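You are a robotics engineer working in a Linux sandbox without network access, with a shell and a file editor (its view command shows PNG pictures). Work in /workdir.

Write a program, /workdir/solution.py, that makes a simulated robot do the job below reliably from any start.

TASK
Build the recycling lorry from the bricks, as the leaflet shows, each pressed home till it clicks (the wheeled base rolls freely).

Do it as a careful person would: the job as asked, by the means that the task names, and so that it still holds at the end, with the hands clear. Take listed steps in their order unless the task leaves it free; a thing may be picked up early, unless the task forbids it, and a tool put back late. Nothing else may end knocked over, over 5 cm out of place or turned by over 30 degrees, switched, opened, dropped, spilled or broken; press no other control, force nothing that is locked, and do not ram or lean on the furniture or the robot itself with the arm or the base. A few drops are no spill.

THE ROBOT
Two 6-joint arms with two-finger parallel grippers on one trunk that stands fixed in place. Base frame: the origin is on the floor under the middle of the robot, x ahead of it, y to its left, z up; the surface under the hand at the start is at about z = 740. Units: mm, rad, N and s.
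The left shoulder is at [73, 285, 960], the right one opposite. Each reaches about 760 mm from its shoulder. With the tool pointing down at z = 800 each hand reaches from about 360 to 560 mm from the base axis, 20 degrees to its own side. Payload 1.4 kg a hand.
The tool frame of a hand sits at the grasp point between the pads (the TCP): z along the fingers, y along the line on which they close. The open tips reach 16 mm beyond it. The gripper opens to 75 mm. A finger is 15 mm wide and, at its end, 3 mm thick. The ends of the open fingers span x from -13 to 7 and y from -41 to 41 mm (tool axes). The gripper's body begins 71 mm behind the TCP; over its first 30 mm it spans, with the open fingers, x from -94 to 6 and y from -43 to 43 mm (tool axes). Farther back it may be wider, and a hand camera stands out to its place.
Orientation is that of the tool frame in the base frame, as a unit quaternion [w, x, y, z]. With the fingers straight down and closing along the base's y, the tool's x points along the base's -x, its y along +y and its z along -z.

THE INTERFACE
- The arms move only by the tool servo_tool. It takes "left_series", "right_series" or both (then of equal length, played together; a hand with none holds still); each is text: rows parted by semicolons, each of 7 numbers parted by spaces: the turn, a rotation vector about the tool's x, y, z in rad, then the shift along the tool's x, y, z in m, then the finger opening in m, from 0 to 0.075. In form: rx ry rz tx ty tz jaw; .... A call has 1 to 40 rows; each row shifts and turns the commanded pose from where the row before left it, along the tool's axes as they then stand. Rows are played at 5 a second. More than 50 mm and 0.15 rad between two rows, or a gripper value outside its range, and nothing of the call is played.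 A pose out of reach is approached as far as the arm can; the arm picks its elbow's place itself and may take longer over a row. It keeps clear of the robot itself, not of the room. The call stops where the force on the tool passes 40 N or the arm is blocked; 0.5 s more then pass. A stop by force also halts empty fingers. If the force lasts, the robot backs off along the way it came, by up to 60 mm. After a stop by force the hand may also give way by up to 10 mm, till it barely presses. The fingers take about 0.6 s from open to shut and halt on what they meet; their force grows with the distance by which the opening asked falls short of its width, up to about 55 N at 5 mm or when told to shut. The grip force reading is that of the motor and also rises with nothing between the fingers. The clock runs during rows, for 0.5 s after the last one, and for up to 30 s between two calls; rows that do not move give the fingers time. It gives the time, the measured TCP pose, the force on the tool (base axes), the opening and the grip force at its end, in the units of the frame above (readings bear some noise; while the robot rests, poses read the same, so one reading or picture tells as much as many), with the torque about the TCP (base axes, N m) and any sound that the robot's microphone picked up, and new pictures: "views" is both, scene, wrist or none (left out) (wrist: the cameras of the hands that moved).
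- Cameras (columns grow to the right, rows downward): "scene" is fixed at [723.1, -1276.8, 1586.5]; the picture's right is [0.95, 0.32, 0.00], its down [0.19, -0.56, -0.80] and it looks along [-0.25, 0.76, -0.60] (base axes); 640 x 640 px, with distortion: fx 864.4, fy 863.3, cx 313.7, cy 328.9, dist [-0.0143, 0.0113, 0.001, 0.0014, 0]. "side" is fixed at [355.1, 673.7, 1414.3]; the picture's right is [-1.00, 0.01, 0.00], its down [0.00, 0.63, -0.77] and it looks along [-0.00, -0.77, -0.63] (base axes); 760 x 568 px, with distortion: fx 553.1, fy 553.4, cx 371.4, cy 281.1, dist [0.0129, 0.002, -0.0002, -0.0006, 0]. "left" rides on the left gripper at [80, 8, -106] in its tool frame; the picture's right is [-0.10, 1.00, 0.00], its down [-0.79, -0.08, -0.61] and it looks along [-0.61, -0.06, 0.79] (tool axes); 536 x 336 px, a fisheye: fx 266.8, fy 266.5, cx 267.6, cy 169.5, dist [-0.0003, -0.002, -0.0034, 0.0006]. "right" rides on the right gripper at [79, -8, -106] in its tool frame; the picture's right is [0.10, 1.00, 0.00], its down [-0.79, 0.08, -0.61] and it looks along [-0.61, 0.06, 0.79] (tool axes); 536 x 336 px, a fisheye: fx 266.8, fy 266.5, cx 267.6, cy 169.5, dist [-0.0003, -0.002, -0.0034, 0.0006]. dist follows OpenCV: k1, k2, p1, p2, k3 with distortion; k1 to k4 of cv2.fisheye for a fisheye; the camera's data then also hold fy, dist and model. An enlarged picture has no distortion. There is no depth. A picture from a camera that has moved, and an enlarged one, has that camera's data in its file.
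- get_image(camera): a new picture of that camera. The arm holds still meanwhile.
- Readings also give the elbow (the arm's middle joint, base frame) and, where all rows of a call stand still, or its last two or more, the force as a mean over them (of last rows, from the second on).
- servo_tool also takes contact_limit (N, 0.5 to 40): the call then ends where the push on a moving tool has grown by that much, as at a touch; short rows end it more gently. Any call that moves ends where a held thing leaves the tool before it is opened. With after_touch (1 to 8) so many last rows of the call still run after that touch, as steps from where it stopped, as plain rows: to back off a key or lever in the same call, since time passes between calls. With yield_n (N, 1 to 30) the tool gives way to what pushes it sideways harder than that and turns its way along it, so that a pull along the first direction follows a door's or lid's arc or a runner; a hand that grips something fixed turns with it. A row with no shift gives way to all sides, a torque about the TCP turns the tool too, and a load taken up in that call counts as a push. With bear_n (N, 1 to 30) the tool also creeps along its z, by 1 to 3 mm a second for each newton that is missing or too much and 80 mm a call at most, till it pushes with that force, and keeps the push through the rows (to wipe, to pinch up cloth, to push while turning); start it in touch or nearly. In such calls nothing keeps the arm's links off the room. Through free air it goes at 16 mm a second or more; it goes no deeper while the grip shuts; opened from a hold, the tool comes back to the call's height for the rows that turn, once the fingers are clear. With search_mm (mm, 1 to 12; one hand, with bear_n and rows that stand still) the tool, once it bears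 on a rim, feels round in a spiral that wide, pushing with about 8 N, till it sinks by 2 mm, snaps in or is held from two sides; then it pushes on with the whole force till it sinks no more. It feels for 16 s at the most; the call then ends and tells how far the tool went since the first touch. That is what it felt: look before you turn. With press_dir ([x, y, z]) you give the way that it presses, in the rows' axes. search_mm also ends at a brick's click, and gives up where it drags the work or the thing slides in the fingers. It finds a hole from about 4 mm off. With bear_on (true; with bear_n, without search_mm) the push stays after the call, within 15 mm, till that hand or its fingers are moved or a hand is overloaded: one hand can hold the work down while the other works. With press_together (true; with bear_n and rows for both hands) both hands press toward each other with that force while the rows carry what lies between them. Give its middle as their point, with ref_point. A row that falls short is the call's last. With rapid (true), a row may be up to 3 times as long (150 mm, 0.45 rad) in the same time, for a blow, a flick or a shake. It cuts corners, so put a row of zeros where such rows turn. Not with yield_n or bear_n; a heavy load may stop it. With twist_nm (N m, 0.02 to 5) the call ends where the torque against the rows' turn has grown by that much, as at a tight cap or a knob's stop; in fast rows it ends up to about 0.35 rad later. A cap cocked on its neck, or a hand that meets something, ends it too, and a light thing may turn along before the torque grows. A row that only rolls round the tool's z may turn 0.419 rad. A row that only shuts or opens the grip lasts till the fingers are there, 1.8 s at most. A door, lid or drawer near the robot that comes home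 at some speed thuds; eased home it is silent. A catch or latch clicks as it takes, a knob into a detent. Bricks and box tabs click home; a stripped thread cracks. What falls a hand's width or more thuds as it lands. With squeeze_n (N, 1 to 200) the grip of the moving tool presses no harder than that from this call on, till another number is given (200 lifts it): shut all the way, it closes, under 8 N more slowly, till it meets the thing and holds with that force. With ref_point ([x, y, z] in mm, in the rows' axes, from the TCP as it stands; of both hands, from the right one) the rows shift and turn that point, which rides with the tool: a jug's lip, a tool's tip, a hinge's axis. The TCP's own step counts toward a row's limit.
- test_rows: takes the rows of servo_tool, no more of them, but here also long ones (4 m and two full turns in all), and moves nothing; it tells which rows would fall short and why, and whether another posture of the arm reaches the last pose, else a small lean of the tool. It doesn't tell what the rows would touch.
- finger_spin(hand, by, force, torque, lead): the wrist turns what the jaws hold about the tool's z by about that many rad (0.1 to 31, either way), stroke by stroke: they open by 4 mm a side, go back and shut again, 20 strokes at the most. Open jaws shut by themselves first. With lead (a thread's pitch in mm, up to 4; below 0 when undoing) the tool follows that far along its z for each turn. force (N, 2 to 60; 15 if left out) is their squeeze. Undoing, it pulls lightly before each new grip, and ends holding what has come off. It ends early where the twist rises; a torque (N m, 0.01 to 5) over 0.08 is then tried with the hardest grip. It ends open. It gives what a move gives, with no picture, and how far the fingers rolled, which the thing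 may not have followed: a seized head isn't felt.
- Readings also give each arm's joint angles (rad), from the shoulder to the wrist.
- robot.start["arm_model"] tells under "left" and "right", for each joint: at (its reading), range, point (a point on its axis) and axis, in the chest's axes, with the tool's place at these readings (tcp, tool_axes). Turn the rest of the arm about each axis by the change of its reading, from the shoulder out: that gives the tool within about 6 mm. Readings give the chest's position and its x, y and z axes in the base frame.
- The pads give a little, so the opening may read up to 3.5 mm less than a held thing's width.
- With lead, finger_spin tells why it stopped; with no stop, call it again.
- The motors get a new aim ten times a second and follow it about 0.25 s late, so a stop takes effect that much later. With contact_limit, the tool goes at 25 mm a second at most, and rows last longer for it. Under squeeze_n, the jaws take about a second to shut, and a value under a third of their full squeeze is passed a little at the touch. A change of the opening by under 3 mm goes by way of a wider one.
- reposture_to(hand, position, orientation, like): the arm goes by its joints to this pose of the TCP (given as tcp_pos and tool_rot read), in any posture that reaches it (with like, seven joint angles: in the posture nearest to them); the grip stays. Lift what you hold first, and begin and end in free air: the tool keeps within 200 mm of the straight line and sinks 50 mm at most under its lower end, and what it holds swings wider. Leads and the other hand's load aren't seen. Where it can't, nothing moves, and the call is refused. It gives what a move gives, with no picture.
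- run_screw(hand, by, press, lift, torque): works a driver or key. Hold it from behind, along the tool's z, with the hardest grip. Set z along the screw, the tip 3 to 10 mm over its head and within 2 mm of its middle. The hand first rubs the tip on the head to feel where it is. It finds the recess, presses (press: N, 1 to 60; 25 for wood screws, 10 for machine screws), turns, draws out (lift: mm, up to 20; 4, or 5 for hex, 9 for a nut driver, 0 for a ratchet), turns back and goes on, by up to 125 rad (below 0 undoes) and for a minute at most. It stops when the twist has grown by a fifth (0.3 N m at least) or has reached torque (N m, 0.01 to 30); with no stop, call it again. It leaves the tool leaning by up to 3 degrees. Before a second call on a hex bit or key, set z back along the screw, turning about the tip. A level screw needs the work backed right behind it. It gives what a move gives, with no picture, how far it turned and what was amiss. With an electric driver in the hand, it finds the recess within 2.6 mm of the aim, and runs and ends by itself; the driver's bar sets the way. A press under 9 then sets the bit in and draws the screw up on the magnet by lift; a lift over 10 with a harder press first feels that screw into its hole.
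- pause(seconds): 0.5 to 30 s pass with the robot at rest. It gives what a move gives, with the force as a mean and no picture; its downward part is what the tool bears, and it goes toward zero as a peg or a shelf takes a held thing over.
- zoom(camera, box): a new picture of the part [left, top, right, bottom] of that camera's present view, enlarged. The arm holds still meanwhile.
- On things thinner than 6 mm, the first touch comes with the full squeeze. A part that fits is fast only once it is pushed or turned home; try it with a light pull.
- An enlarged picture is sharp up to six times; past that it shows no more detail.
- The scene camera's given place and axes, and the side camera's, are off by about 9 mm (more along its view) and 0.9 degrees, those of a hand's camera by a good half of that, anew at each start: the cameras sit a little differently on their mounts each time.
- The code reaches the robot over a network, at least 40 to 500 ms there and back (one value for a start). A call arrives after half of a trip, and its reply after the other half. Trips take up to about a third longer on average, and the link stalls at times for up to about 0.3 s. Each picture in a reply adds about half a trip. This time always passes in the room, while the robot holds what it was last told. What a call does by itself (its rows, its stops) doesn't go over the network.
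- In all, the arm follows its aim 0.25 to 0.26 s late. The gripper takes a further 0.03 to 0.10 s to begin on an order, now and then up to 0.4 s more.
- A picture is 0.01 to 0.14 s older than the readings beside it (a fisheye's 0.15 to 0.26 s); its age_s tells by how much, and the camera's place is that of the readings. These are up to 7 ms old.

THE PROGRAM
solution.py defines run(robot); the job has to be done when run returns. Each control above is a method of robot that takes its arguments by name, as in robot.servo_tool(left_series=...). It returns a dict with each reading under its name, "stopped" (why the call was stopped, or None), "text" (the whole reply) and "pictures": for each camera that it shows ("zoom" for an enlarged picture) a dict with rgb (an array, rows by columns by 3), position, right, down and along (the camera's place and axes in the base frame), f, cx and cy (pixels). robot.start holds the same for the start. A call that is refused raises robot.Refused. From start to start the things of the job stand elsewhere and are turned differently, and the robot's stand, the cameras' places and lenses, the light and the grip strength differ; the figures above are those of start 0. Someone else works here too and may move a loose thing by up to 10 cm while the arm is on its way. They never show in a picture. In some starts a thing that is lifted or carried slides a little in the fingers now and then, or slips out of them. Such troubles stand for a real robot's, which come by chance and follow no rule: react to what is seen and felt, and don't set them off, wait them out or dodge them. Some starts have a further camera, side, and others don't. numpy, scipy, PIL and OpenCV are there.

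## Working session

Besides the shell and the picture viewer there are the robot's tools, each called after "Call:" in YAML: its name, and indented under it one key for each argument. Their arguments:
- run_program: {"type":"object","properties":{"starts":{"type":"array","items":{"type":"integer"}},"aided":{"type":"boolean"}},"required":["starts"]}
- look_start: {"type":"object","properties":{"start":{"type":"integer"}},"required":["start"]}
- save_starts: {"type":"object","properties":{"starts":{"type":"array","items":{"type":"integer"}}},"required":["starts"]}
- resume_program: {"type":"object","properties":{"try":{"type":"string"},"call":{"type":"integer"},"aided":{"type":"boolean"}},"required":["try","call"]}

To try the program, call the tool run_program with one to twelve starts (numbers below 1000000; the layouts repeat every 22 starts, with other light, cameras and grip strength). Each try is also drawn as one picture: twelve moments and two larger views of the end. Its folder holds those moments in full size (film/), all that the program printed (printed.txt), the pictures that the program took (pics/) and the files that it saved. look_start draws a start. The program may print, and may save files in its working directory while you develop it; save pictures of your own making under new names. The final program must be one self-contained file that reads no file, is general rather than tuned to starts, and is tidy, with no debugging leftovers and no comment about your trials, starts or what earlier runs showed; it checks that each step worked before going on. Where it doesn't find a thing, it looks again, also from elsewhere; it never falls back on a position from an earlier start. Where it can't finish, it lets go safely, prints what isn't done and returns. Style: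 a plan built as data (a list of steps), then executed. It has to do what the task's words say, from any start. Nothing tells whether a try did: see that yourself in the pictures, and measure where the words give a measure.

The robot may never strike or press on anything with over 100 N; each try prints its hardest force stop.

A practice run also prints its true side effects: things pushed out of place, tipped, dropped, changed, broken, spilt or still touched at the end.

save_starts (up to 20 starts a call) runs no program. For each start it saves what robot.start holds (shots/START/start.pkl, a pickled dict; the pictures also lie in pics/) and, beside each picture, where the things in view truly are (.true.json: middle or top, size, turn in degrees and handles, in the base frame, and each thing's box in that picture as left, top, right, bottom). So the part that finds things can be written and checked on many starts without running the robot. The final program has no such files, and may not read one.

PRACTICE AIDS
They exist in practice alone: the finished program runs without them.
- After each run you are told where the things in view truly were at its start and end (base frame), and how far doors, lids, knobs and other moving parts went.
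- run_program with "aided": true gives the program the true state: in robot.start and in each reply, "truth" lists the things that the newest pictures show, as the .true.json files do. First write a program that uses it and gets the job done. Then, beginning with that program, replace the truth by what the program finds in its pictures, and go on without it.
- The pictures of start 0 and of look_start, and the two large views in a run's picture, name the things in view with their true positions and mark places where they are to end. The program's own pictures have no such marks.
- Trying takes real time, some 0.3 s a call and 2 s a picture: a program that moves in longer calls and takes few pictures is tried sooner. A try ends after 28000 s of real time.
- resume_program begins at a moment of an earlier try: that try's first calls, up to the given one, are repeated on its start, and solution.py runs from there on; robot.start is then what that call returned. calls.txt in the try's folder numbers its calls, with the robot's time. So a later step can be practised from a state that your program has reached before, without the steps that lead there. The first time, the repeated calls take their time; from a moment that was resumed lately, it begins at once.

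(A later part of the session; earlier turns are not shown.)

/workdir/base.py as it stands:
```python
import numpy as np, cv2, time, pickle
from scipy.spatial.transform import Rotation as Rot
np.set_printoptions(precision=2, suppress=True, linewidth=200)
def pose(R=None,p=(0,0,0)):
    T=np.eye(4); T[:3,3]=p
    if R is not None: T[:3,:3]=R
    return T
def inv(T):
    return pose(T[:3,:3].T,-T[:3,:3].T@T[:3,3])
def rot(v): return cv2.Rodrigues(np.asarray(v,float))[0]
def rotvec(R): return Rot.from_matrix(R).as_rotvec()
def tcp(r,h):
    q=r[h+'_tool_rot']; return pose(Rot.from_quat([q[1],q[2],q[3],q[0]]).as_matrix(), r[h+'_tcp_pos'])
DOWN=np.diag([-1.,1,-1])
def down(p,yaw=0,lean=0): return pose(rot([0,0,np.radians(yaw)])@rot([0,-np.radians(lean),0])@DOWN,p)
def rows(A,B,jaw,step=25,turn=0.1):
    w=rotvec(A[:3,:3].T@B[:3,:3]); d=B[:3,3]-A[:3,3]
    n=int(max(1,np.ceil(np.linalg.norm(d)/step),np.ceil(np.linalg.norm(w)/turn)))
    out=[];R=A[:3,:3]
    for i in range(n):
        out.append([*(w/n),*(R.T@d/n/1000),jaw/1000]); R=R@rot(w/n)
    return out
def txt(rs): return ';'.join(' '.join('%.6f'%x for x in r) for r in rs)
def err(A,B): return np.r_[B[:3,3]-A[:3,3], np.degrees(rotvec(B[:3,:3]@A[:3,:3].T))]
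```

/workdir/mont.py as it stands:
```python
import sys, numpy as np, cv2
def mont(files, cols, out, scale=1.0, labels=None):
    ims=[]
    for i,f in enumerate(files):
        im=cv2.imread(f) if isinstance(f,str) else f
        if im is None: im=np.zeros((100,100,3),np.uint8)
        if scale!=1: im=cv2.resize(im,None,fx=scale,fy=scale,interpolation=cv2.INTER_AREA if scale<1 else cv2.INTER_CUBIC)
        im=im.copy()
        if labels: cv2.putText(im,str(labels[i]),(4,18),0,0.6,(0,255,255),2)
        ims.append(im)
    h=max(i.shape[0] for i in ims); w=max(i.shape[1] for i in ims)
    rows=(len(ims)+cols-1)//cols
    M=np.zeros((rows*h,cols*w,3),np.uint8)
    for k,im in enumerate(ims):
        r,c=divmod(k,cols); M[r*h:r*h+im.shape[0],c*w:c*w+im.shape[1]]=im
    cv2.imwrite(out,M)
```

View /workdir/v/a.png

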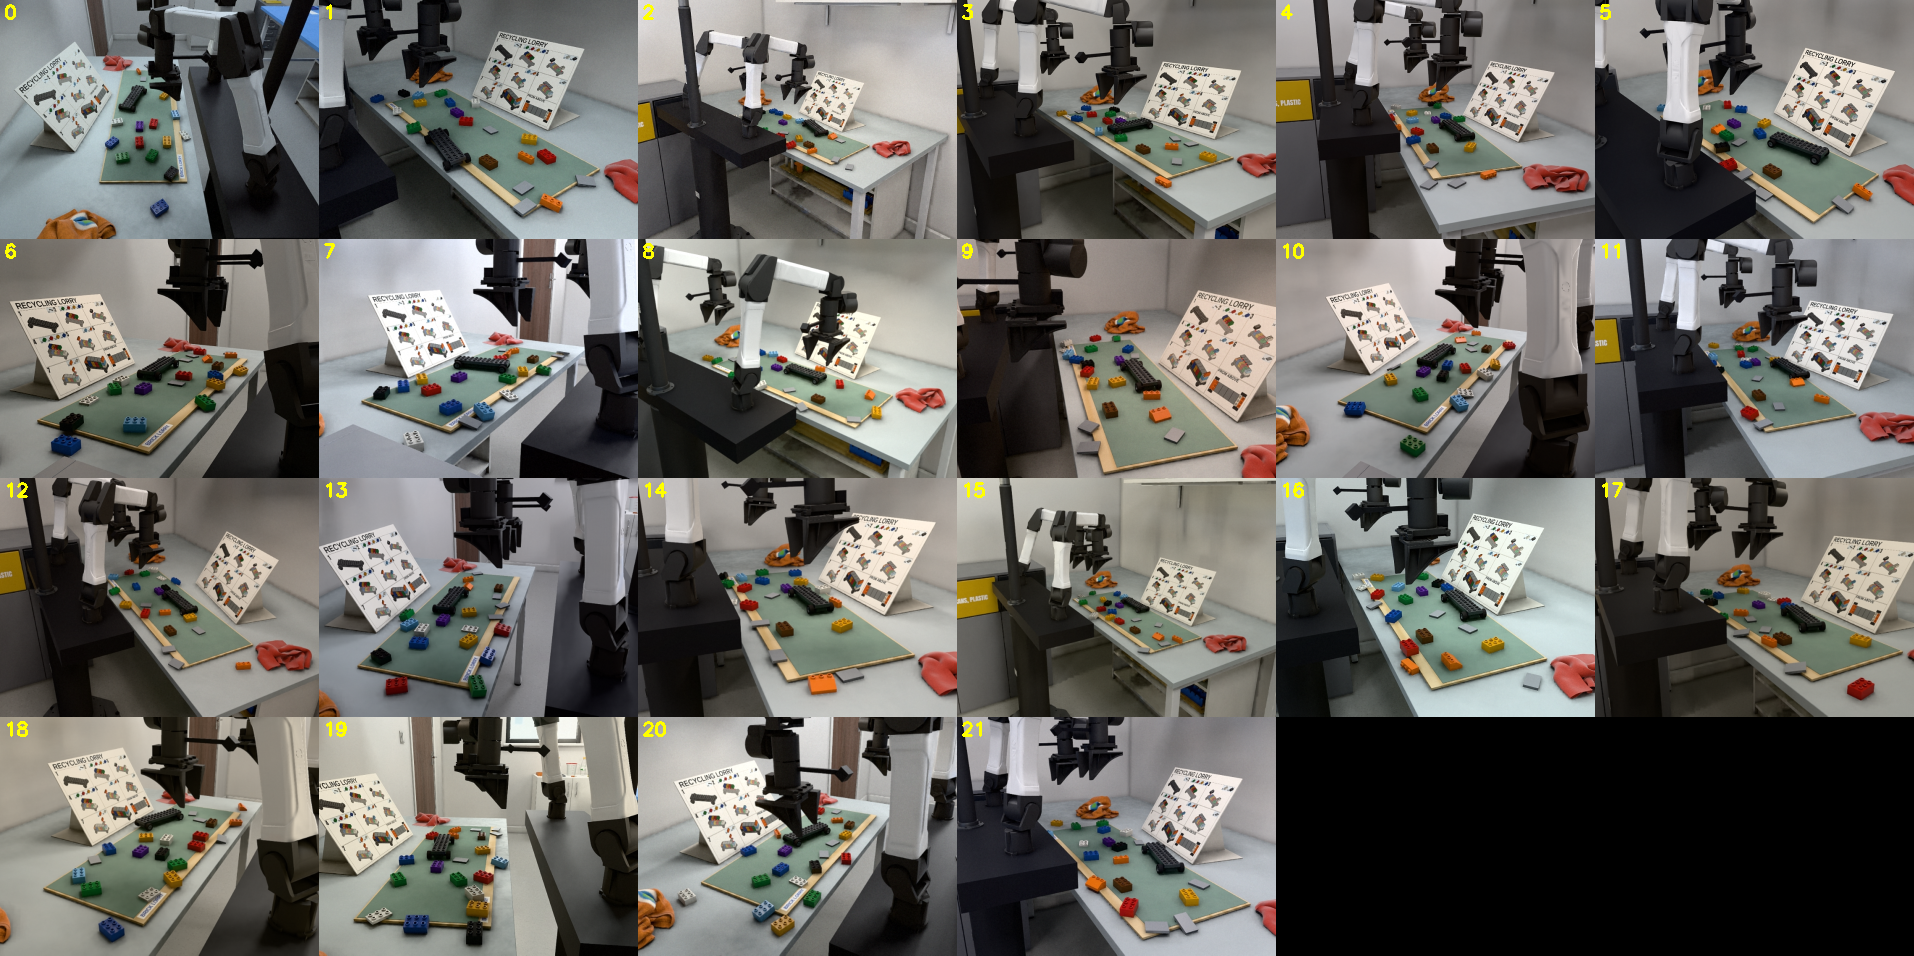

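```bash
cd /workdir; head -62 runs/004_start0/printed.txt | cut -c1-150; python3 -c "
from mont import *
import glob
f=sorted(glob.glob('runs/004_start0/pics/*.png'));print(f)
z=[x for x in f if 'zoom' in x]; r=[x for x in f if 'right' in x][1:]
mont(z+r,4,'v/a.png')
"
```

```text
1 cmd [ 272.4 -285.5 1032.5] err [-0.1  -0.2   0.    0.    0.   -0.11] F [0.1, 0.6, 0.1] None t 0.8 0.52
1 cmd [ 272.4 -285.5 1032.5] err [-0.1  -0.2   0.    0.    0.   -0.11] F [-0.2, -0.2, -0.1] None t 1.5 0.46
1 cmd [ 272.4 -285.5 1032.5] err [-0.1  -0.2   0.    0.    0.   -0.11] F [0.8, -1.1, -0.2] None t 2.3 0.47
clock: 2.3
left_tcp_pos: [271.3, -7.5, 985.0]
left_tool_rot: [-0.002, 0.004, 1.0, -0.006]
left_contact_force: [0.2, -0.1, 0.5]
left_mean force: [-0.12, -0.21, -0.03]
left_torque: [0.02, 0.0, -0.02]
left_opening: 74.9
left_finger_force: 0.0
left_joint angles: [0.874, 0.508, 0.0, 1.166, 1.461, 1.56, 0.867]
left_elbow: [155.0, 186.1, 1191.0]
right_tcp_pos: [272.3, -285.7, 1032.5]
right_tool_rot: [0.003, -0.001, 1.0, 0.004]
right_contact_force: [0.8, -1.1, -0.2]
right_mean force: [-0.35, 0.38, 0.14]
right_torque: [-0.02, 0.01, -0.02]
right_opening: 74.9
right_finger_force: 0.0
right_joint angles: [0.051, -0.045, 0.0, 1.66, 1.52, 1.562, 0.049]
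right_elbow: [68.1, -300.1, 1224.1]
right joints allow a turn about the tool's z of: [1.396, -1.571]
chest position: [0.1, -0.2, 960.1]
chest axes: [[1.0, 0.0, 0.0], [0.0, 1.0, 0.0], [0.0, 0.0, 1.0]]
8 cmd [ 400. -280.  900.] err [-5.    0.7   2.5   0.34  0.23  0.11] F [-6.4, -0.5, -1.4] None t 4.4 1.42
1 cmd [ 400. -280.  900.] err [-4.8   0.6   2.5   0.34  0.23  0.11] F [-3.7, -0.4, -0.7] None t 5.2 0.47
1 cmd [ 400. -280.  900.] err [-4.7   0.6   2.5   0.34  0.23  0.11] F [-3.3, -0.1, -0.3] None t 5.9 1.29
1 cmd [ 401. -280.  900.] err [-5.    0.6   1.9   0.34  0.23  0.11] F [-4.1, 0.0, -1.4] None t 6.7 0.49
1 cmd [ 402. -280.  900.] err [-4.5   0.7   1.5   0.34  0.11  0.11] F [-3.9, 0.0, -1.6] None t 7.4 0.48
1 cmd [ 403. -280.  900.] err [-3.1   0.7   0.9   0.34  0.    0.11] F [-3.7, -0.6, -0.2] None t 8.1 0.5
1 cmd [ 404. -280.  900.] err [-2.3   0.7   1.4   0.34 -0.23  0.11] F [-3.8, 0.4, -1.1] None t 8.9 0.53
1 cmd [ 405. -280.  900.] err [-2.5   1.3   0.9   0.34 -0.23  0.11] F [-7.5, -0.8, -1.7] None t 9.6 0.47
1 cmd [ 406. -280.  900.] err [-2.1   0.9   0.7   0.34 -0.34  0.11] F [-3.5, -0.2, -0.3] None t 10.4 0.48
1 cmd [ 405. -280.  900.] err [-0.9   0.9   0.9   0.34 -0.34  0.11] F [-0.9, 0.0, 0.2] None t 11.1 1.18
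1 cmd [ 404. -280.  900.] err [ 0.    0.9   0.9   0.34 -0.34  0.11] F [-1.1, -0.1, -0.8] None t 11.8 0.49
1 cmd [ 403. -280.  900.] err [ 1.1   1.2   1.    0.34 -0.34  0.11] F [0.1, -0.6, 0.4] None t 12.6 0.48
1 cmd [ 402. -280.  900.] err [ 2.1   1.2   0.9   0.34 -0.34  0.11] F [-1.4, -0.4, 0.3] None t 13.3 0.49
1 cmd [ 401. -280.  900.] err [ 3.1   0.6   1.1   0.34 -0.34  0.  ] F [4.0, 0.3, 1.0] None t 14.1 0.47
1 cmd [ 400. -280.  900.] err [ 1.9   1.4  -0.7   0.34  0.11  0.23] F [1.9, 0.0, 1.2] None t 14.8 0.5
1 cmd [ 399. -280.  900.] err [ 2.7   0.9  -0.6   0.34  0.23  0.11] F [3.0, 0.0, 0.4] None t 15.6 0.47
1 cmd [ 398. -280.  900.] err [ 1.    0.9  -2.2   0.23  0.57  0.11] F [4.1, 0.4, 0.1] None t 16.3 1.17
1 cmd [ 399. -280.  900.] err [ 0.3  -0.3  -2.2   0.23  0.57 -0.11] F [5.4, 1.2, 0.6] None t 17.0 0.52
1 cmd [ 400. -280.  900.] err [-0.9  -0.1  -2.3   0.23  0.57  0.  ] F [1.5, 0.0, -1.0] None t 17.8 0.58

1 cmd [ 400. -279.  900.] err [-1.    0.4  -2.2   0.23  0.57  0.11] F [1.6, -0.6, -1.0] None t 18.5 0.48
1 cmd [ 400. -278.  900.] err [-0.9  -0.4  -2.4   0.23  0.57  0.23] F [0.8, -0.8, -1.3] None t 19.3 0.5
1 cmd [ 400. -277.  900.] err [-0.9  -1.3  -2.4   0.23  0.57  0.23] F [0.3, -0.6, 0.1] None t 20.0 0.5
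1 cmd [ 400. -276.  900.] err [-0.8  -1.8  -2.2   0.23  0.57  0.11] F [-0.5, 0.1, -0.4] None t 20.8 0.48
1 cmd [ 400. -275.  900.] err [-0.8  -2.6  -2.2   0.23  0.57  0.11] F [0.0, -0.3, -0.6] None t 21.5 1.16
1 cmd [ 400. -274.  900.] err [-1.   -0.9  -2.3   0.23  0.57  0.23] F [1.3, 0.0, 0.0] None t 22.2 0.5
1 cmd [ 400. -275.  900.] err [-1.    0.   -2.3   0.23  0.57  0.23] F [2.2, -0.9, 0.1] None t 23.0 0.49
1 cmd [ 400. -276.  900.] err [-0.9   0.6  -2.3   0.23  0.57  0.11] F [2.5, -0.6, -0.7] None t 23.7 0.6
1 cmd [ 400. -277.  900.] err [-0.9   0.5  -2.3   0.23  0.57  0.  ] F [1.8, 0.9, -0.2] None t 24.5 0.51
1 cmd [ 400. -278.  900.] err [-0.9   0.9  -2.2   0.23  0.57 -0.11] F [1.3, -0.5, -0.1] None t 25.2 0.46
1 cmd [ 400. -279.  900.] err [-0.9   1.8  -2.3   0.23  0.57 -0.11] F [1.6, 0.6, 0.7] None t 25.9 0.47
1 cmd [ 400. -280.  900.] err [-0.9   1.7  -2.3   0.23  0.57 -0.11] F [1.1, 0.6, 0.4] None t 26.7 1.15
1 cmd [ 400. -281.  900.] err [-0.9   2.7  -2.2   0.23  0.57 -0.23] F [1.8, 0.9, 0.0] None t 27.4 0.47
1 cmd [ 400. -282.  900.] err [-0.8   2.9  -2.2   0.23  0.57 -0.23] F [0.1, -0.5, -0.3] None t 28.2 0.48
1 cmd [ 400. -281.  900.] err [-0.9   2.4  -2.2   0.23  0.57 -0.23] F [1.1, 0.3, -0.5] None t 28.9 0.49
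1 cmd [ 400. -280.  900.] err [-1.    1.3  -2.3   0.23  0.57 -0.23] F [0.0, 0.2, -0.8] None t 29.7 0.5

['runs/004_start0/pics/000_left.png', 'runs/004_start0/pics/000_right.png', 'runs/004_start0/pics/000_scene.png', 'runs/004_start0/pics/000_side.png', 'runs/004_start0/pics/064_right.png', 'runs/004_start0/pics/065_zoom.png', 'runs/004_start0/pics/066_right.png', 'runs/004_start0/pics/067_zoom.png', 'runs/004_start0/pics/068_right.png', 'runs/004_start0/pics/070_zoom.png', 'runs/004_start0/pics/071_right.png', 'runs/004_start0/pics/071_scene.png', 'runs/004_start0/pics/072_zoom.png']
```

View /workdir/v/a.png

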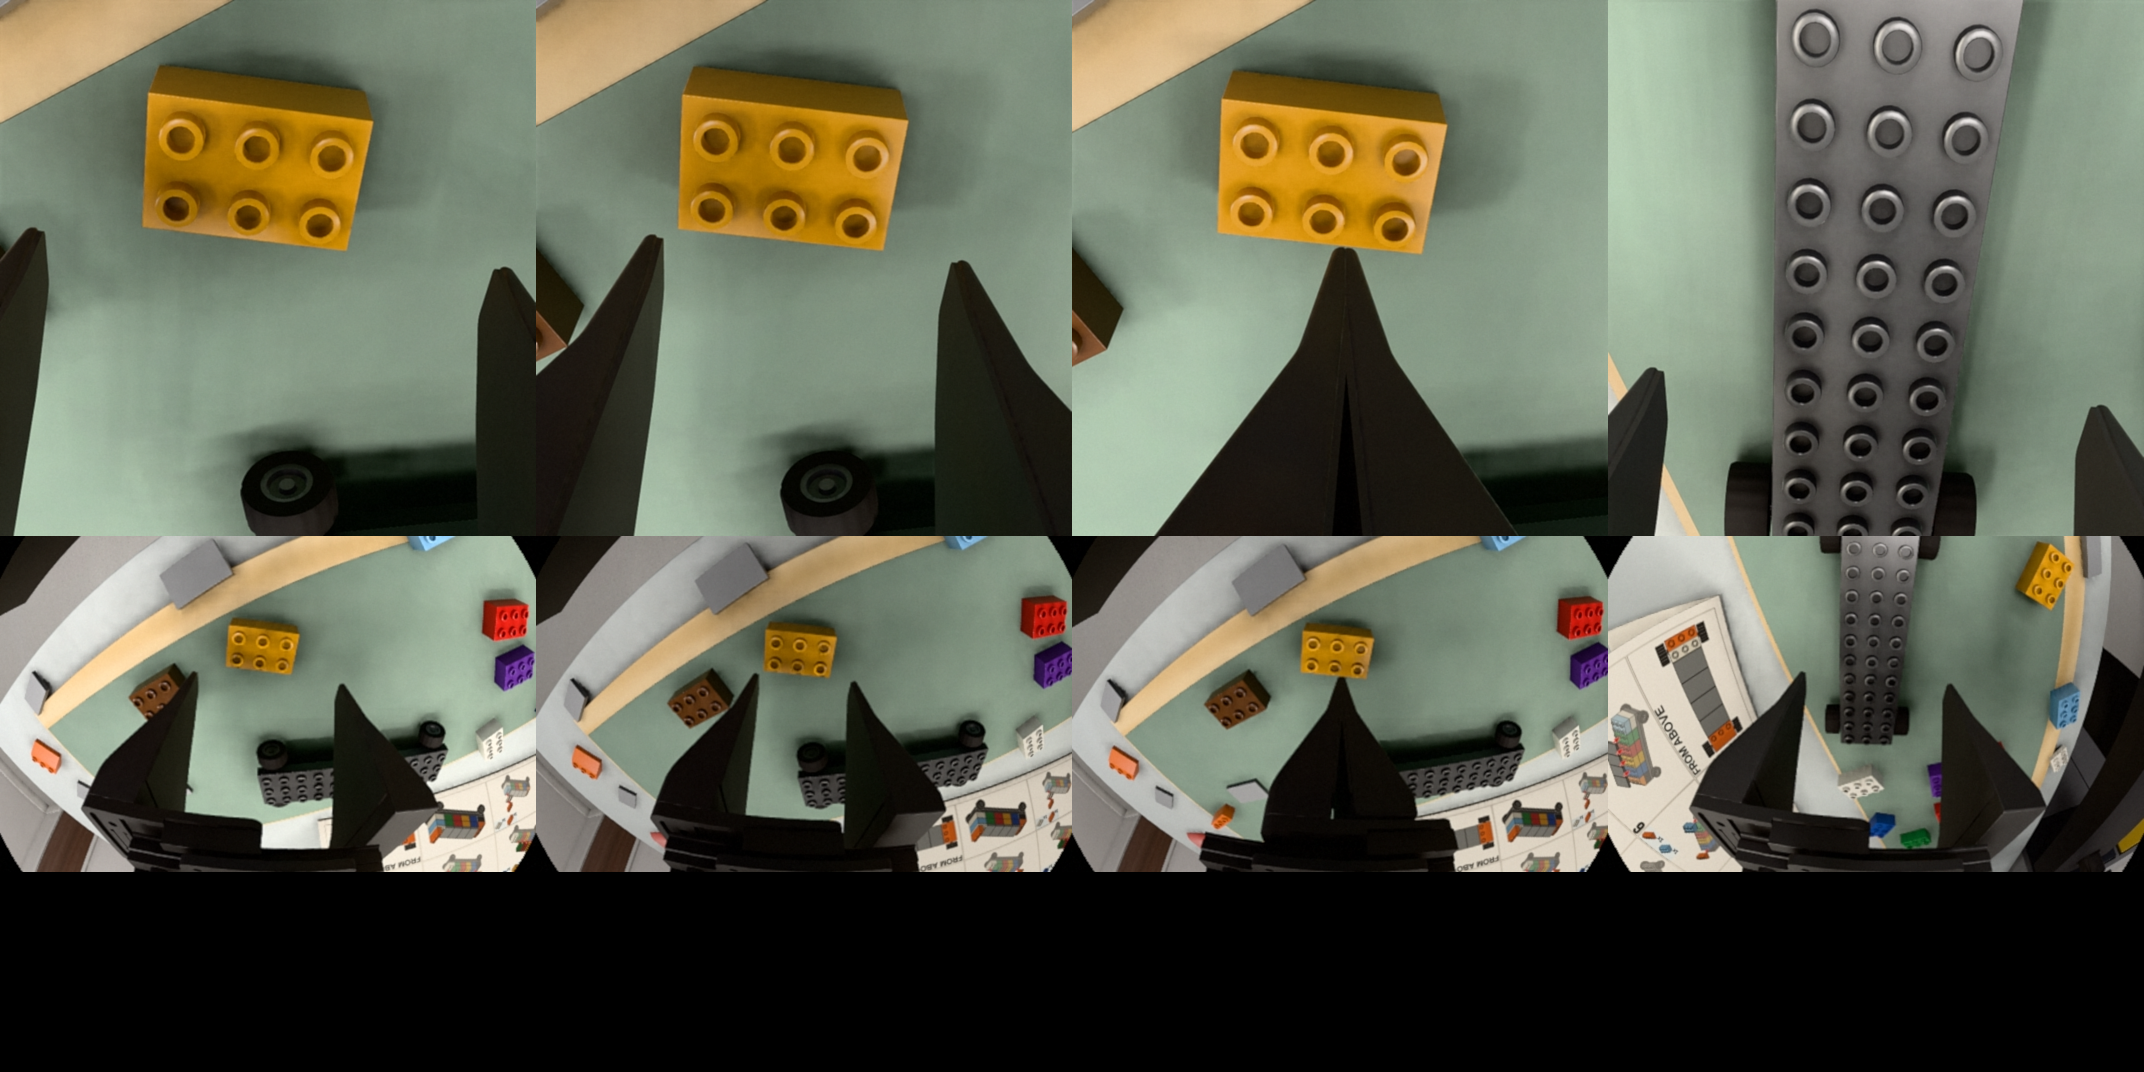

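```bash
cd /workdir
cat >> base.py <<'EOF'
def camT(p): return pose(np.c_[p['right'],p['down'],p['along']],p['position'])
def fish(p,X):
    c=(np.atleast_2d(X)-p['position'])@camT(p)[:3,:3]; r=np.hypot(c[:,0],c[:,1])+1e-9; th=np.arctan2(r,c[:,2])
    k=p['dist']; td=th*(1+k[0]*th**2+k[1]*th**4+k[2]*th**6+k[3]*th**8)
    return np.c_[p['cx']+p['f']*td*c[:,0]/r,p['cy']+p['fy']*td*c[:,1]/r]
EOF
cat base.py > solution.py; cat >> solution.py <<'EOF'
def run(robot):
    r=robot.start; cmd={h:tcp(r,h) for h in ('left','right')}; log=[]
    def go(h,B,jaw=75,extra=0,**k):
        nonlocal r
        rs=rows(cmd[h],B,jaw,40,0.14)+[[0]*6+[jaw/1000]]*extra
        r=robot.servo_tool(**{h+'_series':txt(rs)},**k); cmd[h]=B
        print(len(rs),'cmd',B[:3,3],'err',err(B,tcp(r,h)),'F',r[h+'_contact_force'],r['stopped'],'t',r['clock'])
        log.append((B,{a:b for a,b in r.items() if a!='pictures'}))
        return r
    def look(h,p,yaw,lean=0,z=835,back=15):
        B=down([p[0],p[1],z],yaw,lean); B[:3,3]+=B[:3,0]*back
        go(h,B); robot.zoom(camera=h,box=[178,30,358,210])
    go('left',down([330,250,950]))
    h='right'
    for yaw in (-60,-20,30): look(h,[293,-656],yaw)
    for yaw in (-60,10): look(h,[383,-663],yaw)
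    for yaw in (-60,10): look(h,[220,-564],yaw)
    for yaw in (-60,0,50): look(h,[395,-570],yaw)
    for yaw in (0,): look(h,[406,-485],yaw)
    for yaw in (-20,30): look(h,[424,-350],yaw,z=860)
    look(h,[424,-350],0,30,z=860)
    robot.zoom(camera=h,box=[238,90,298,150])
    for yaw in (0,72): look(h,[470,-205],yaw,z=860)
    robot.zoom(camera=h,box=[238,90,298,150])
    for yaw in (10,70): look(h,[508,-99],yaw,15,z=850)
    for yaw in (10,70): look(h,[250,-151],yaw)
    go(h,down([300,-400,950]))
    h='left'
    for yaw in (-30,-90): look(h,[215,-55],yaw)
    for yaw in (-30,30): look(h,[289,175],yaw)
    for yaw in (-30,): look(h,[356,92],yaw)
    robot.zoom(camera=h,box=[238,90,298,150])
    for yaw in (-30,): look(h,[333,296],yaw)
    robot.zoom(camera=h,box=[238,90,298,150])
    pickle.dump(log,open('log.pkl','wb'))
EOF
```

```text
(no output)
```

Call:
run_program:
  starts: [0]

```text
start 0: the program ran to its end; ended at 59 s after 58 calls; force stops 0; side effects: none; picture: runs/005_start0/film.png
truly, at the start (base frame, mm): dark grey wheeled base middle [448.0, -276.0, 767.0], turned -108.0 degrees; blue two-by-three brick middle [333.0, 296.0, 752.0], turned 35.0 degrees; yellow two-by-three brick middle [294.0, -305.0, 761.0], turned -124.0 degrees; red two-by-three brick middle [349.0, -89.0, 761.0], turned 79.0 degrees; green two-by-three brick middle [356.0, 92.0, 761.0], turned -116.0 degrees; black two-by-three brick middle [289.0, 175.0, 761.0], turned 54.0 degrees; white two-by-three brick middle [508.0, -99.0, 761.0], turned 15.0 degrees; blue two-by-three brick middle [513.0, 25.0, 761.0], turned 54.0 degrees; yellow two-by-three brick middle [297.0, 21.0, 761.0], turned -91.0 degrees; red two-by-three brick middle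 [406.0, 23.0, 761.0], turned 96.0 degrees; green two-by-three brick middle [465.0, 102.0, 761.0], turned -166.0 degrees; orange two-by-three sloped brick middle [293.0, -656.0, 752.0], turned 120.0 degrees; light blue two-by-three brick middle [250.0, -151.0, 760.0], turned -80.0 degrees; grey two-by-three building tile middle [383.0, -663.0, 743.0], turned -58.0 degrees; grey two-by-three building tile middle [406.0, -485.0, 752.0], turned 87.0 degrees; grey two-by-three building tile middle [220.0, -564.0, 748.0], turned 108.0 degrees
truly, at the end (base frame, mm): dark grey wheeled base middle [448.0, -276.0, 767.0], turned -108.0 degrees; blue two-by-three brick middle [333.0, 296.0, 752.0], turned 35.0 degrees; yellow two-by-three brick middle [294.0, -305.0, 761.0], turned -124.0 degrees; red two-by-three brick middle [349.0, -89.0, 761.0], turned 79.0 degrees; green two-by-three brick middle [356.0, 92.0, 761.0], turned -116.0 degrees; black two-by-three brick middle [289.0, 175.0, 761.0], turned 54.0 degrees; white two-by-three brick middle [508.0, -99.0, 761.0], turned 15.0 degrees; blue two-by-three brick middle [513.0, 25.0, 761.0], turned 54.0 degrees; yellow two-by-three brick middle [297.0, 21.0, 761.0], turned -91.0 degrees; red two-by-three brick middle [406.0, 23.0, 761.0], turned 96.0 degrees; green two-by-three brick middle [465.0, 102.0, 761.0], turned -166.0 degrees; orange two-by-three sloped brick middle [313.0, -708.0, 752.0], turned 119.0 degrees; light blue two-by-three brick middle [250.0, -151.0, 760.0], turned -80.0 degrees; grey two-by-three building tile middle [383.0, -663.0, 743.0], turned -58.0 degrees; grey two-by-three building tile middle [406.0, -485.0, 752.0], turned 87.0 degrees; grey two-by-three building tile middle [220.0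, -564.0, 748.0], turned 108.0 degrees
1.8  -1.39  1.1  -0.39 -0.44  0.25] F [-6.1, 5.7, -0.3] None t 11.4
9 cmd [ 368.23 -665.6   835.  ] err [-4.53  1.5  -8.4   1.06  1.01 -0.94] F [-2.3, 0.9, 0.1] None t 13.8
9 cmd [ 212.5  -551.01  835.  ] err [ 1.5   1.11 -2.1   0.53  0.23  0.67] F [2.6, -3.3, -0.7] None t 16.2
9 cmd [ 205.23 -566.6   835.  ] err [-2.03  1.6  -1.7   0.54  0.39 -0.82] F [-1.3, 0.4, -0.2] None t 18.8
9 cmd [ 387.5  -557.01  835.  ] err [ 1.2   0.31  3.4  -0.09 -0.61  0.1 ] F [-3.0, 3.0, 0.4] None t 21.2
8 cmd [ 380. -570.  835.] err [-3.1   1.3  -6.8   0.8   0.92 -1.03] F [4.1, -3.9, -1.7] None t 23.4
7 cmd [ 385.36 -581.49  835.  ] err [-2.06 -0.71 -5.    0.53  0.75 -0.97] F [4.3, -3.0, -0.6] None t 25.4
7 cmd [ 391. -485.  835.] err [-2.9  -0.7  -6.1   0.69  0.69 -0.11] F [0.0, -0.6, -0.4] None t 27.4
4 cmd [ 409.9  -344.87  860.  ] err [-0.2  -2.83 -1.8   0.45 -0.08  0.3 ] F [2.0, -0.6, -0.9] None t 28.9
7 cmd [ 411.01 -357.5   860.  ] err [-0.11 -0.6  -4.2   0.55  0.62 -1.15] F [2.6, -0.3, -1.3] None t 31.0
6 cmd [ 411.01 -350.    852.5 ] err [ 0.79 -0.1  -2.5  -0.26  1.04  0.52] F [6.5, 0.3, -1.9] None t 32.8
4 cmd [ 455. -205.  860.] err [-0.5  -2.3   3.3   0.11 -0.69  0.23] F [-7.2, -1.8, -1.3] None t 34.3
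9 cmd [ 465.36 -219.27  860.  ] err [ 0.04 -1.83 -4.8  -0.13  0.76 -0.96] F [0.0, 1.1, 0.0] None t 36.7
8 cmd [ 493.73 -101.52  846.12] err [-2.83 -3.08  4.98  0.22  0.6   0.22] F [-7.2, -4.8, -0.8] None t 39.0
8 cmd [ 503.04 -112.62  846.12] err [ 0.16  0.22  3.28  0.13 -0.84 -0.73] F [-7.3, -2.7, -1.5] None t 41.2
8 cmd [ 235.23 -153.6   835.  ] err [ 2.47 -1.5  -0.2   0.02  1.04 -0.24] F [-0.6, -0.1, -0.5] None t 43.5
8 cmd [ 244.87 -165.1   835.  ] err [ 1.33 -0.9  -1.   -0.14  0.6  -1.19] F [2.5, 1.1, 1.0] None t 45.7
9 cmd [ 300. -400.  950.] err [-2.   -2.3  -0.9  -0.23 -0.11  0.46] F [-4.4, 1.8, -1.7] None t 48.1
9 cmd [202.01 -47.5  835.  ] err [ 3.09  1.    0.8  -0.61 -0.07 -0.02] F [-0.7, 3.6, -0.8] None t 50.5
8 cmd [215. -40. 835.] err [-6.4  -4.2   1.4  -0.41  0.08 37.54] F [-1.7, 3.2, 0.1] None t 51.9
8 cmd [276.01 182.5  835.  ] err [ -67.31 -226.6     1.4    -0.39   -0.13  -22.72] F [-1.0, 3.4, -0.1] None t 52.7
8 cmd [276.01 167.5  835.  ] err [ -76.21 -225.7    -3.5     0.58    0.51  -24.04] F [2.8, -6.2, -0.7] None t 55.0
8 cmd [343.01  99.5  835.  ] err [-105.41 -247.2     7.3    -1.02   -0.68  -22.62] F [0.1, 2.4, 1.1] None t 57.2
6 cmd [320.01 303.5  835.  ] err [ -26.21 -250.4    -2.3     0.45    0.36  -22.98] F [3.3, -3.7, -0.6] None t 59.1
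```

```bash
cd /workdir; python3 -c "
from mont import *
import glob,pickle
f=sorted(glob.glob('runs/005_start0/pics/*zoom.png'));print(len(f))
mont(f[:24],6,'v/a.png',0.6,[x[-12:-9] for x in f])
L=pickle.load(open('runs/005_start0/log.pkl','rb'))
for B,r in L[-5:-3]: print(r['text'][:1500]); print({k:v for k,v in r.items() if k not in('text',) and not k.startswith(('left','right'))})
"
```

```text
30
clock: 51.9
left_tcp_pos: [208.6, -44.2, 836.4]
left_tool_rot: [0.002, 0.442, 0.897, -0.003]
left_contact_force: [-1.7, 3.2, 0.1]
left_torque: [-0.02, 0.03, 0.06]
left_opening: 74.9
left_finger_force: 0.0
left_joint angles: [1.138, 0.654, 0.0, 1.531, 0.948, 1.569, 0.222]
left_elbow: [135.8, 136.1, 1169.0]
left hand out of reach, approached as far as the arm can: row 4 (row 4: the arm would meet the robot's body; short by 2.0 mm and 0.122 rad)
right_tcp_pos: [298.4, -402.6, 949.2]
right_tool_rot: [0.002, -0.004, 1.0, -0.003]
right_contact_force: [-2.9, 1.6, -0.2]
right_torque: [-0.06, -0.04, 0.01]
right_opening: 74.9
right_finger_force: 0.1
right_joint angles: [-0.346, 0.11, 0.0, 1.831, 1.196, 1.574, -0.353]
right_elbow: [105.9, -317.1, 1222.1]
left joints allow a turn about the tool's z of: [0.0, -1.745]
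chest position: [0.1, -0.2, 960.1]
chest axes: [[1.0, 0.0, 0.0], [0.0, 1.0, 0.0], [0.0, 0.0, 1.0]]
{'stopped': None, 'clock': 51.9, 'chest position': [0.1, -0.2, 960.1], 'chest axes': [[1.0, 0.0, 0.0], [0.0, 1.0, 0.0], [0.0, 0.0, 1.0]]}
clock: 52.7
left_tcp_pos: [208.7, -44.1, 836.4]
left_tool_rot: [0.002, 0.444, 0.896, -0.003]
left_contact_force: [-1.0, 3.4, -0.1]
left_torque: [0.0, -0.02, 0.04]
left_opening: 74.9
left_finger_force: 0.0
left_joint angles: [1.138, 0.654, 0.0, 1.531, 0.948, 1.569, 0.218]
left_elbow: [135.8, 136.1, 1169.0]
left hand out of reach, approached as far as the arm can: row 1 (row 1: the arm would meet the robot's body; short by 27.0 mm and 0.14 rad)
right_tcp_pos: [298.4, -402.7, 949.2]
right_tool_rot: [0.002, -0.004, 1.0, -0.003]
right_contact_force: [-2.4, 1.3, -1.8]
right_torque: [-0.03, -0.01, 0.06]
right_opening: 74.9
right_finger_force: 0.1
right_joint angles: [-0.346, 0.11, 0.0, 1.831, 1.196, 1.574, -0.353]
right_elbow: [105.9, -317.1, 1222.1]
left joints allow a turn about the tool's z of: [0.0, -1.745]
chest position: [0.1, -0.2, 960.1]
chest axes: [[1.0, 0.0, 0.0], [0.0, 1.0, 0.0], [0.0, 0.0, 1.0]]
{'stopped': None, 'clock': 52.7, 'chest position': [0.1, -0.2, 960.1], 'chest axes': [[1.0, 0.0, 0.0], [0.0, 1.0, 0.0], [0.0, 0.0, 1.0]]}
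```

View /workdir/v/a.png

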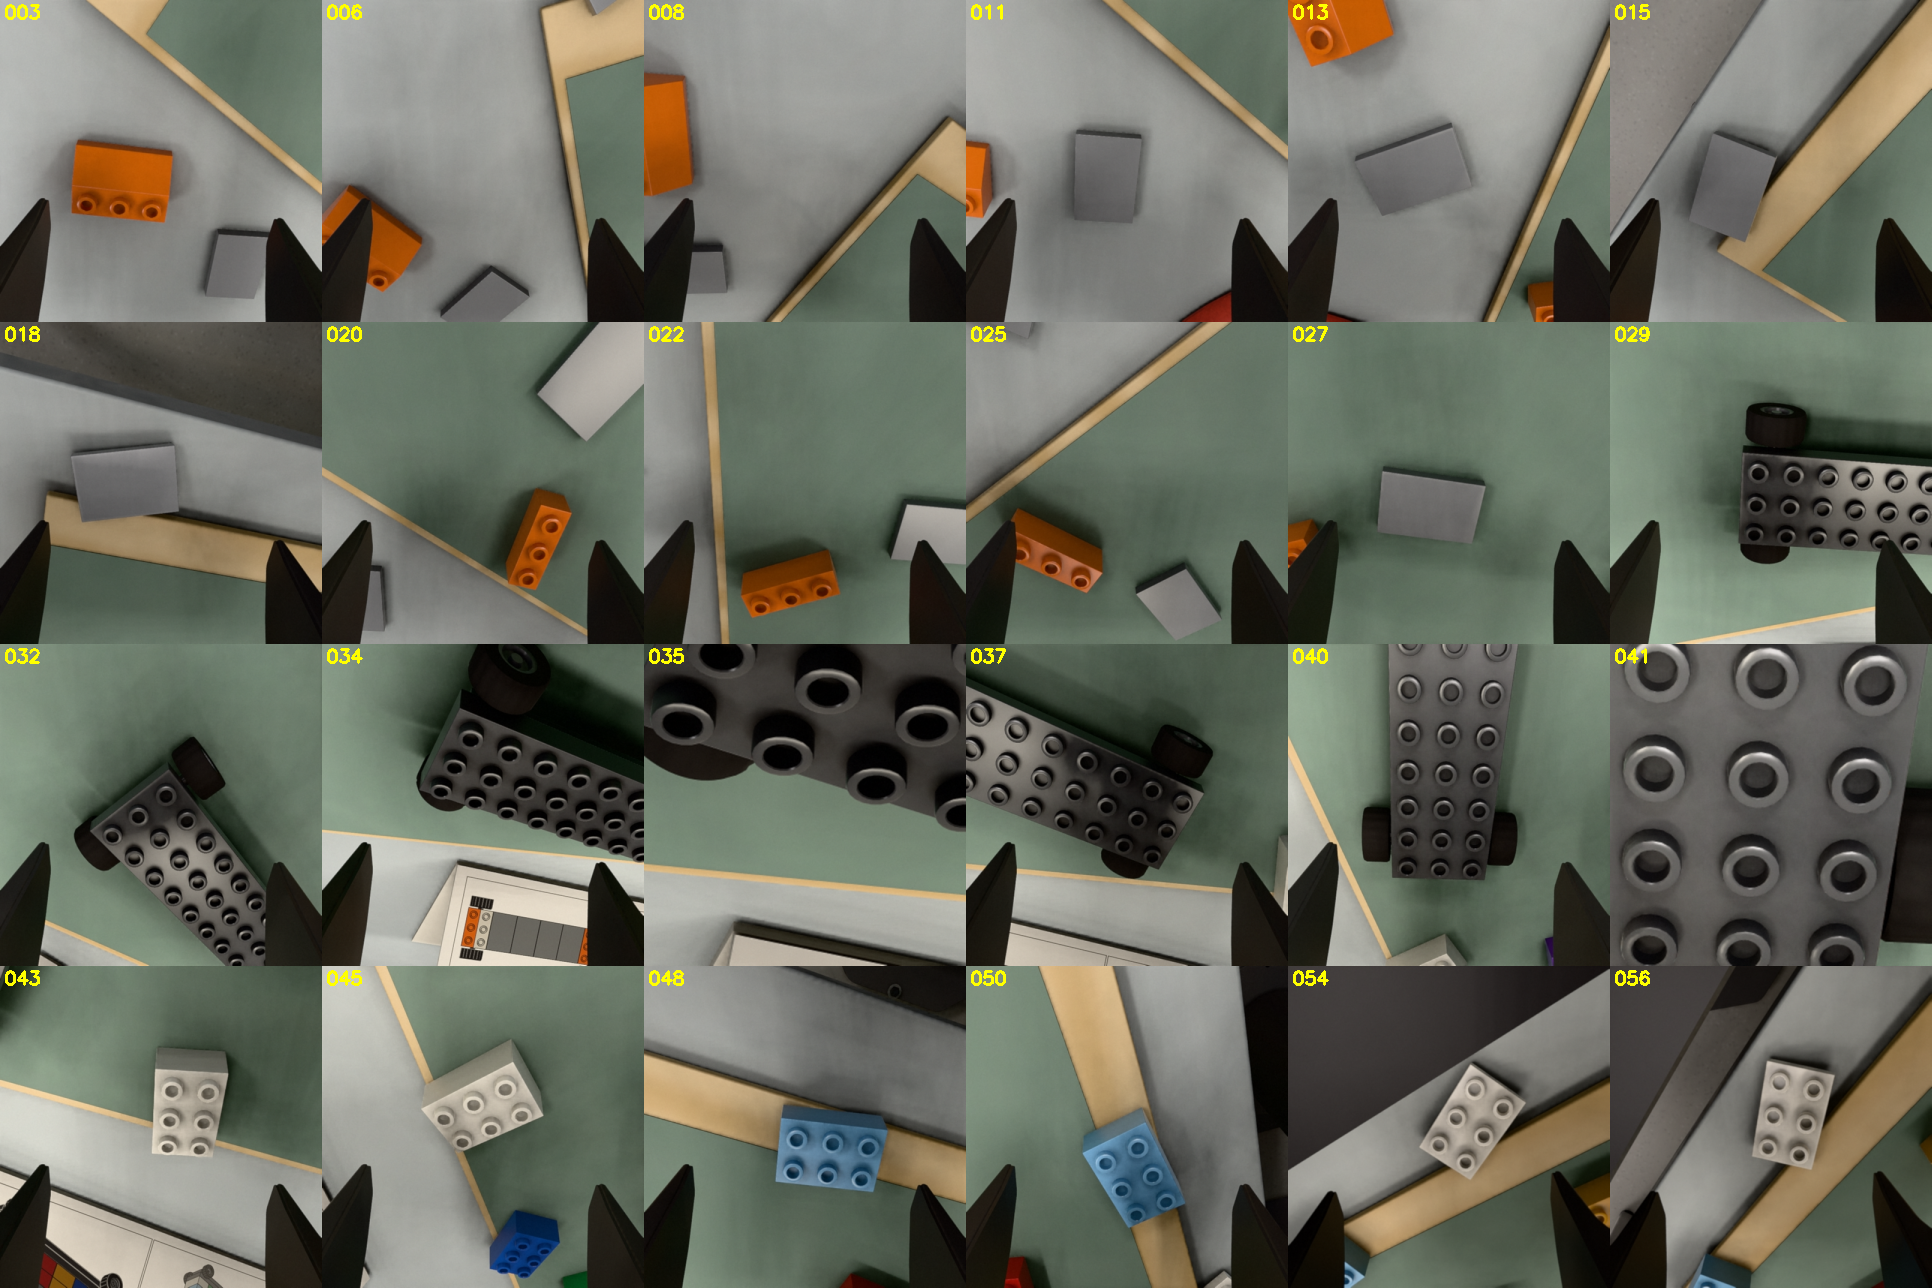

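```bash
cd /workdir
python3 -c "
from mont import *
a=cv2.imread('runs/005_start0/pics/035_zoom.png')[0:300,100:400]
b=cv2.imread('runs/005_start0/pics/041_zoom.png')[150:450,100:400]
c=cv2.imread('runs/004_start0/pics/065_zoom.png')[50:270,130:390]
d=cv2.imread('runs/005_start0/pics/003_zoom.png')[200:400,100:310]
e=cv2.imread('runs/005_start0/pics/034_zoom.png')[0:300,130:430]
e=(255*(e/255.)**0.45).astype('uint8')
f=cv2.imread('runs/005_start0/pics/054_zoom.png')[150:370,200:420]
mont([cv2.resize(x,(600,int(600*x.shape[0]/x.shape[1])),interpolation=cv2.INTER_CUBIC) for x in (a,b,c,d,e,f)],3,'v/a.png')
"; cat runs/005_start0/pics/035_zoom.json
```

```text
{"position": [290.1, -359.1, 904.3], "right": [-0.0923, 0.9944, -0.052], "down": [0.3907, 0.0843, 0.9167], "along": [0.9159, 0.0643, -0.3962], "f": 1999.6, "cx": 264.9, "cy": 649.9, "age_s": 0.216}
```

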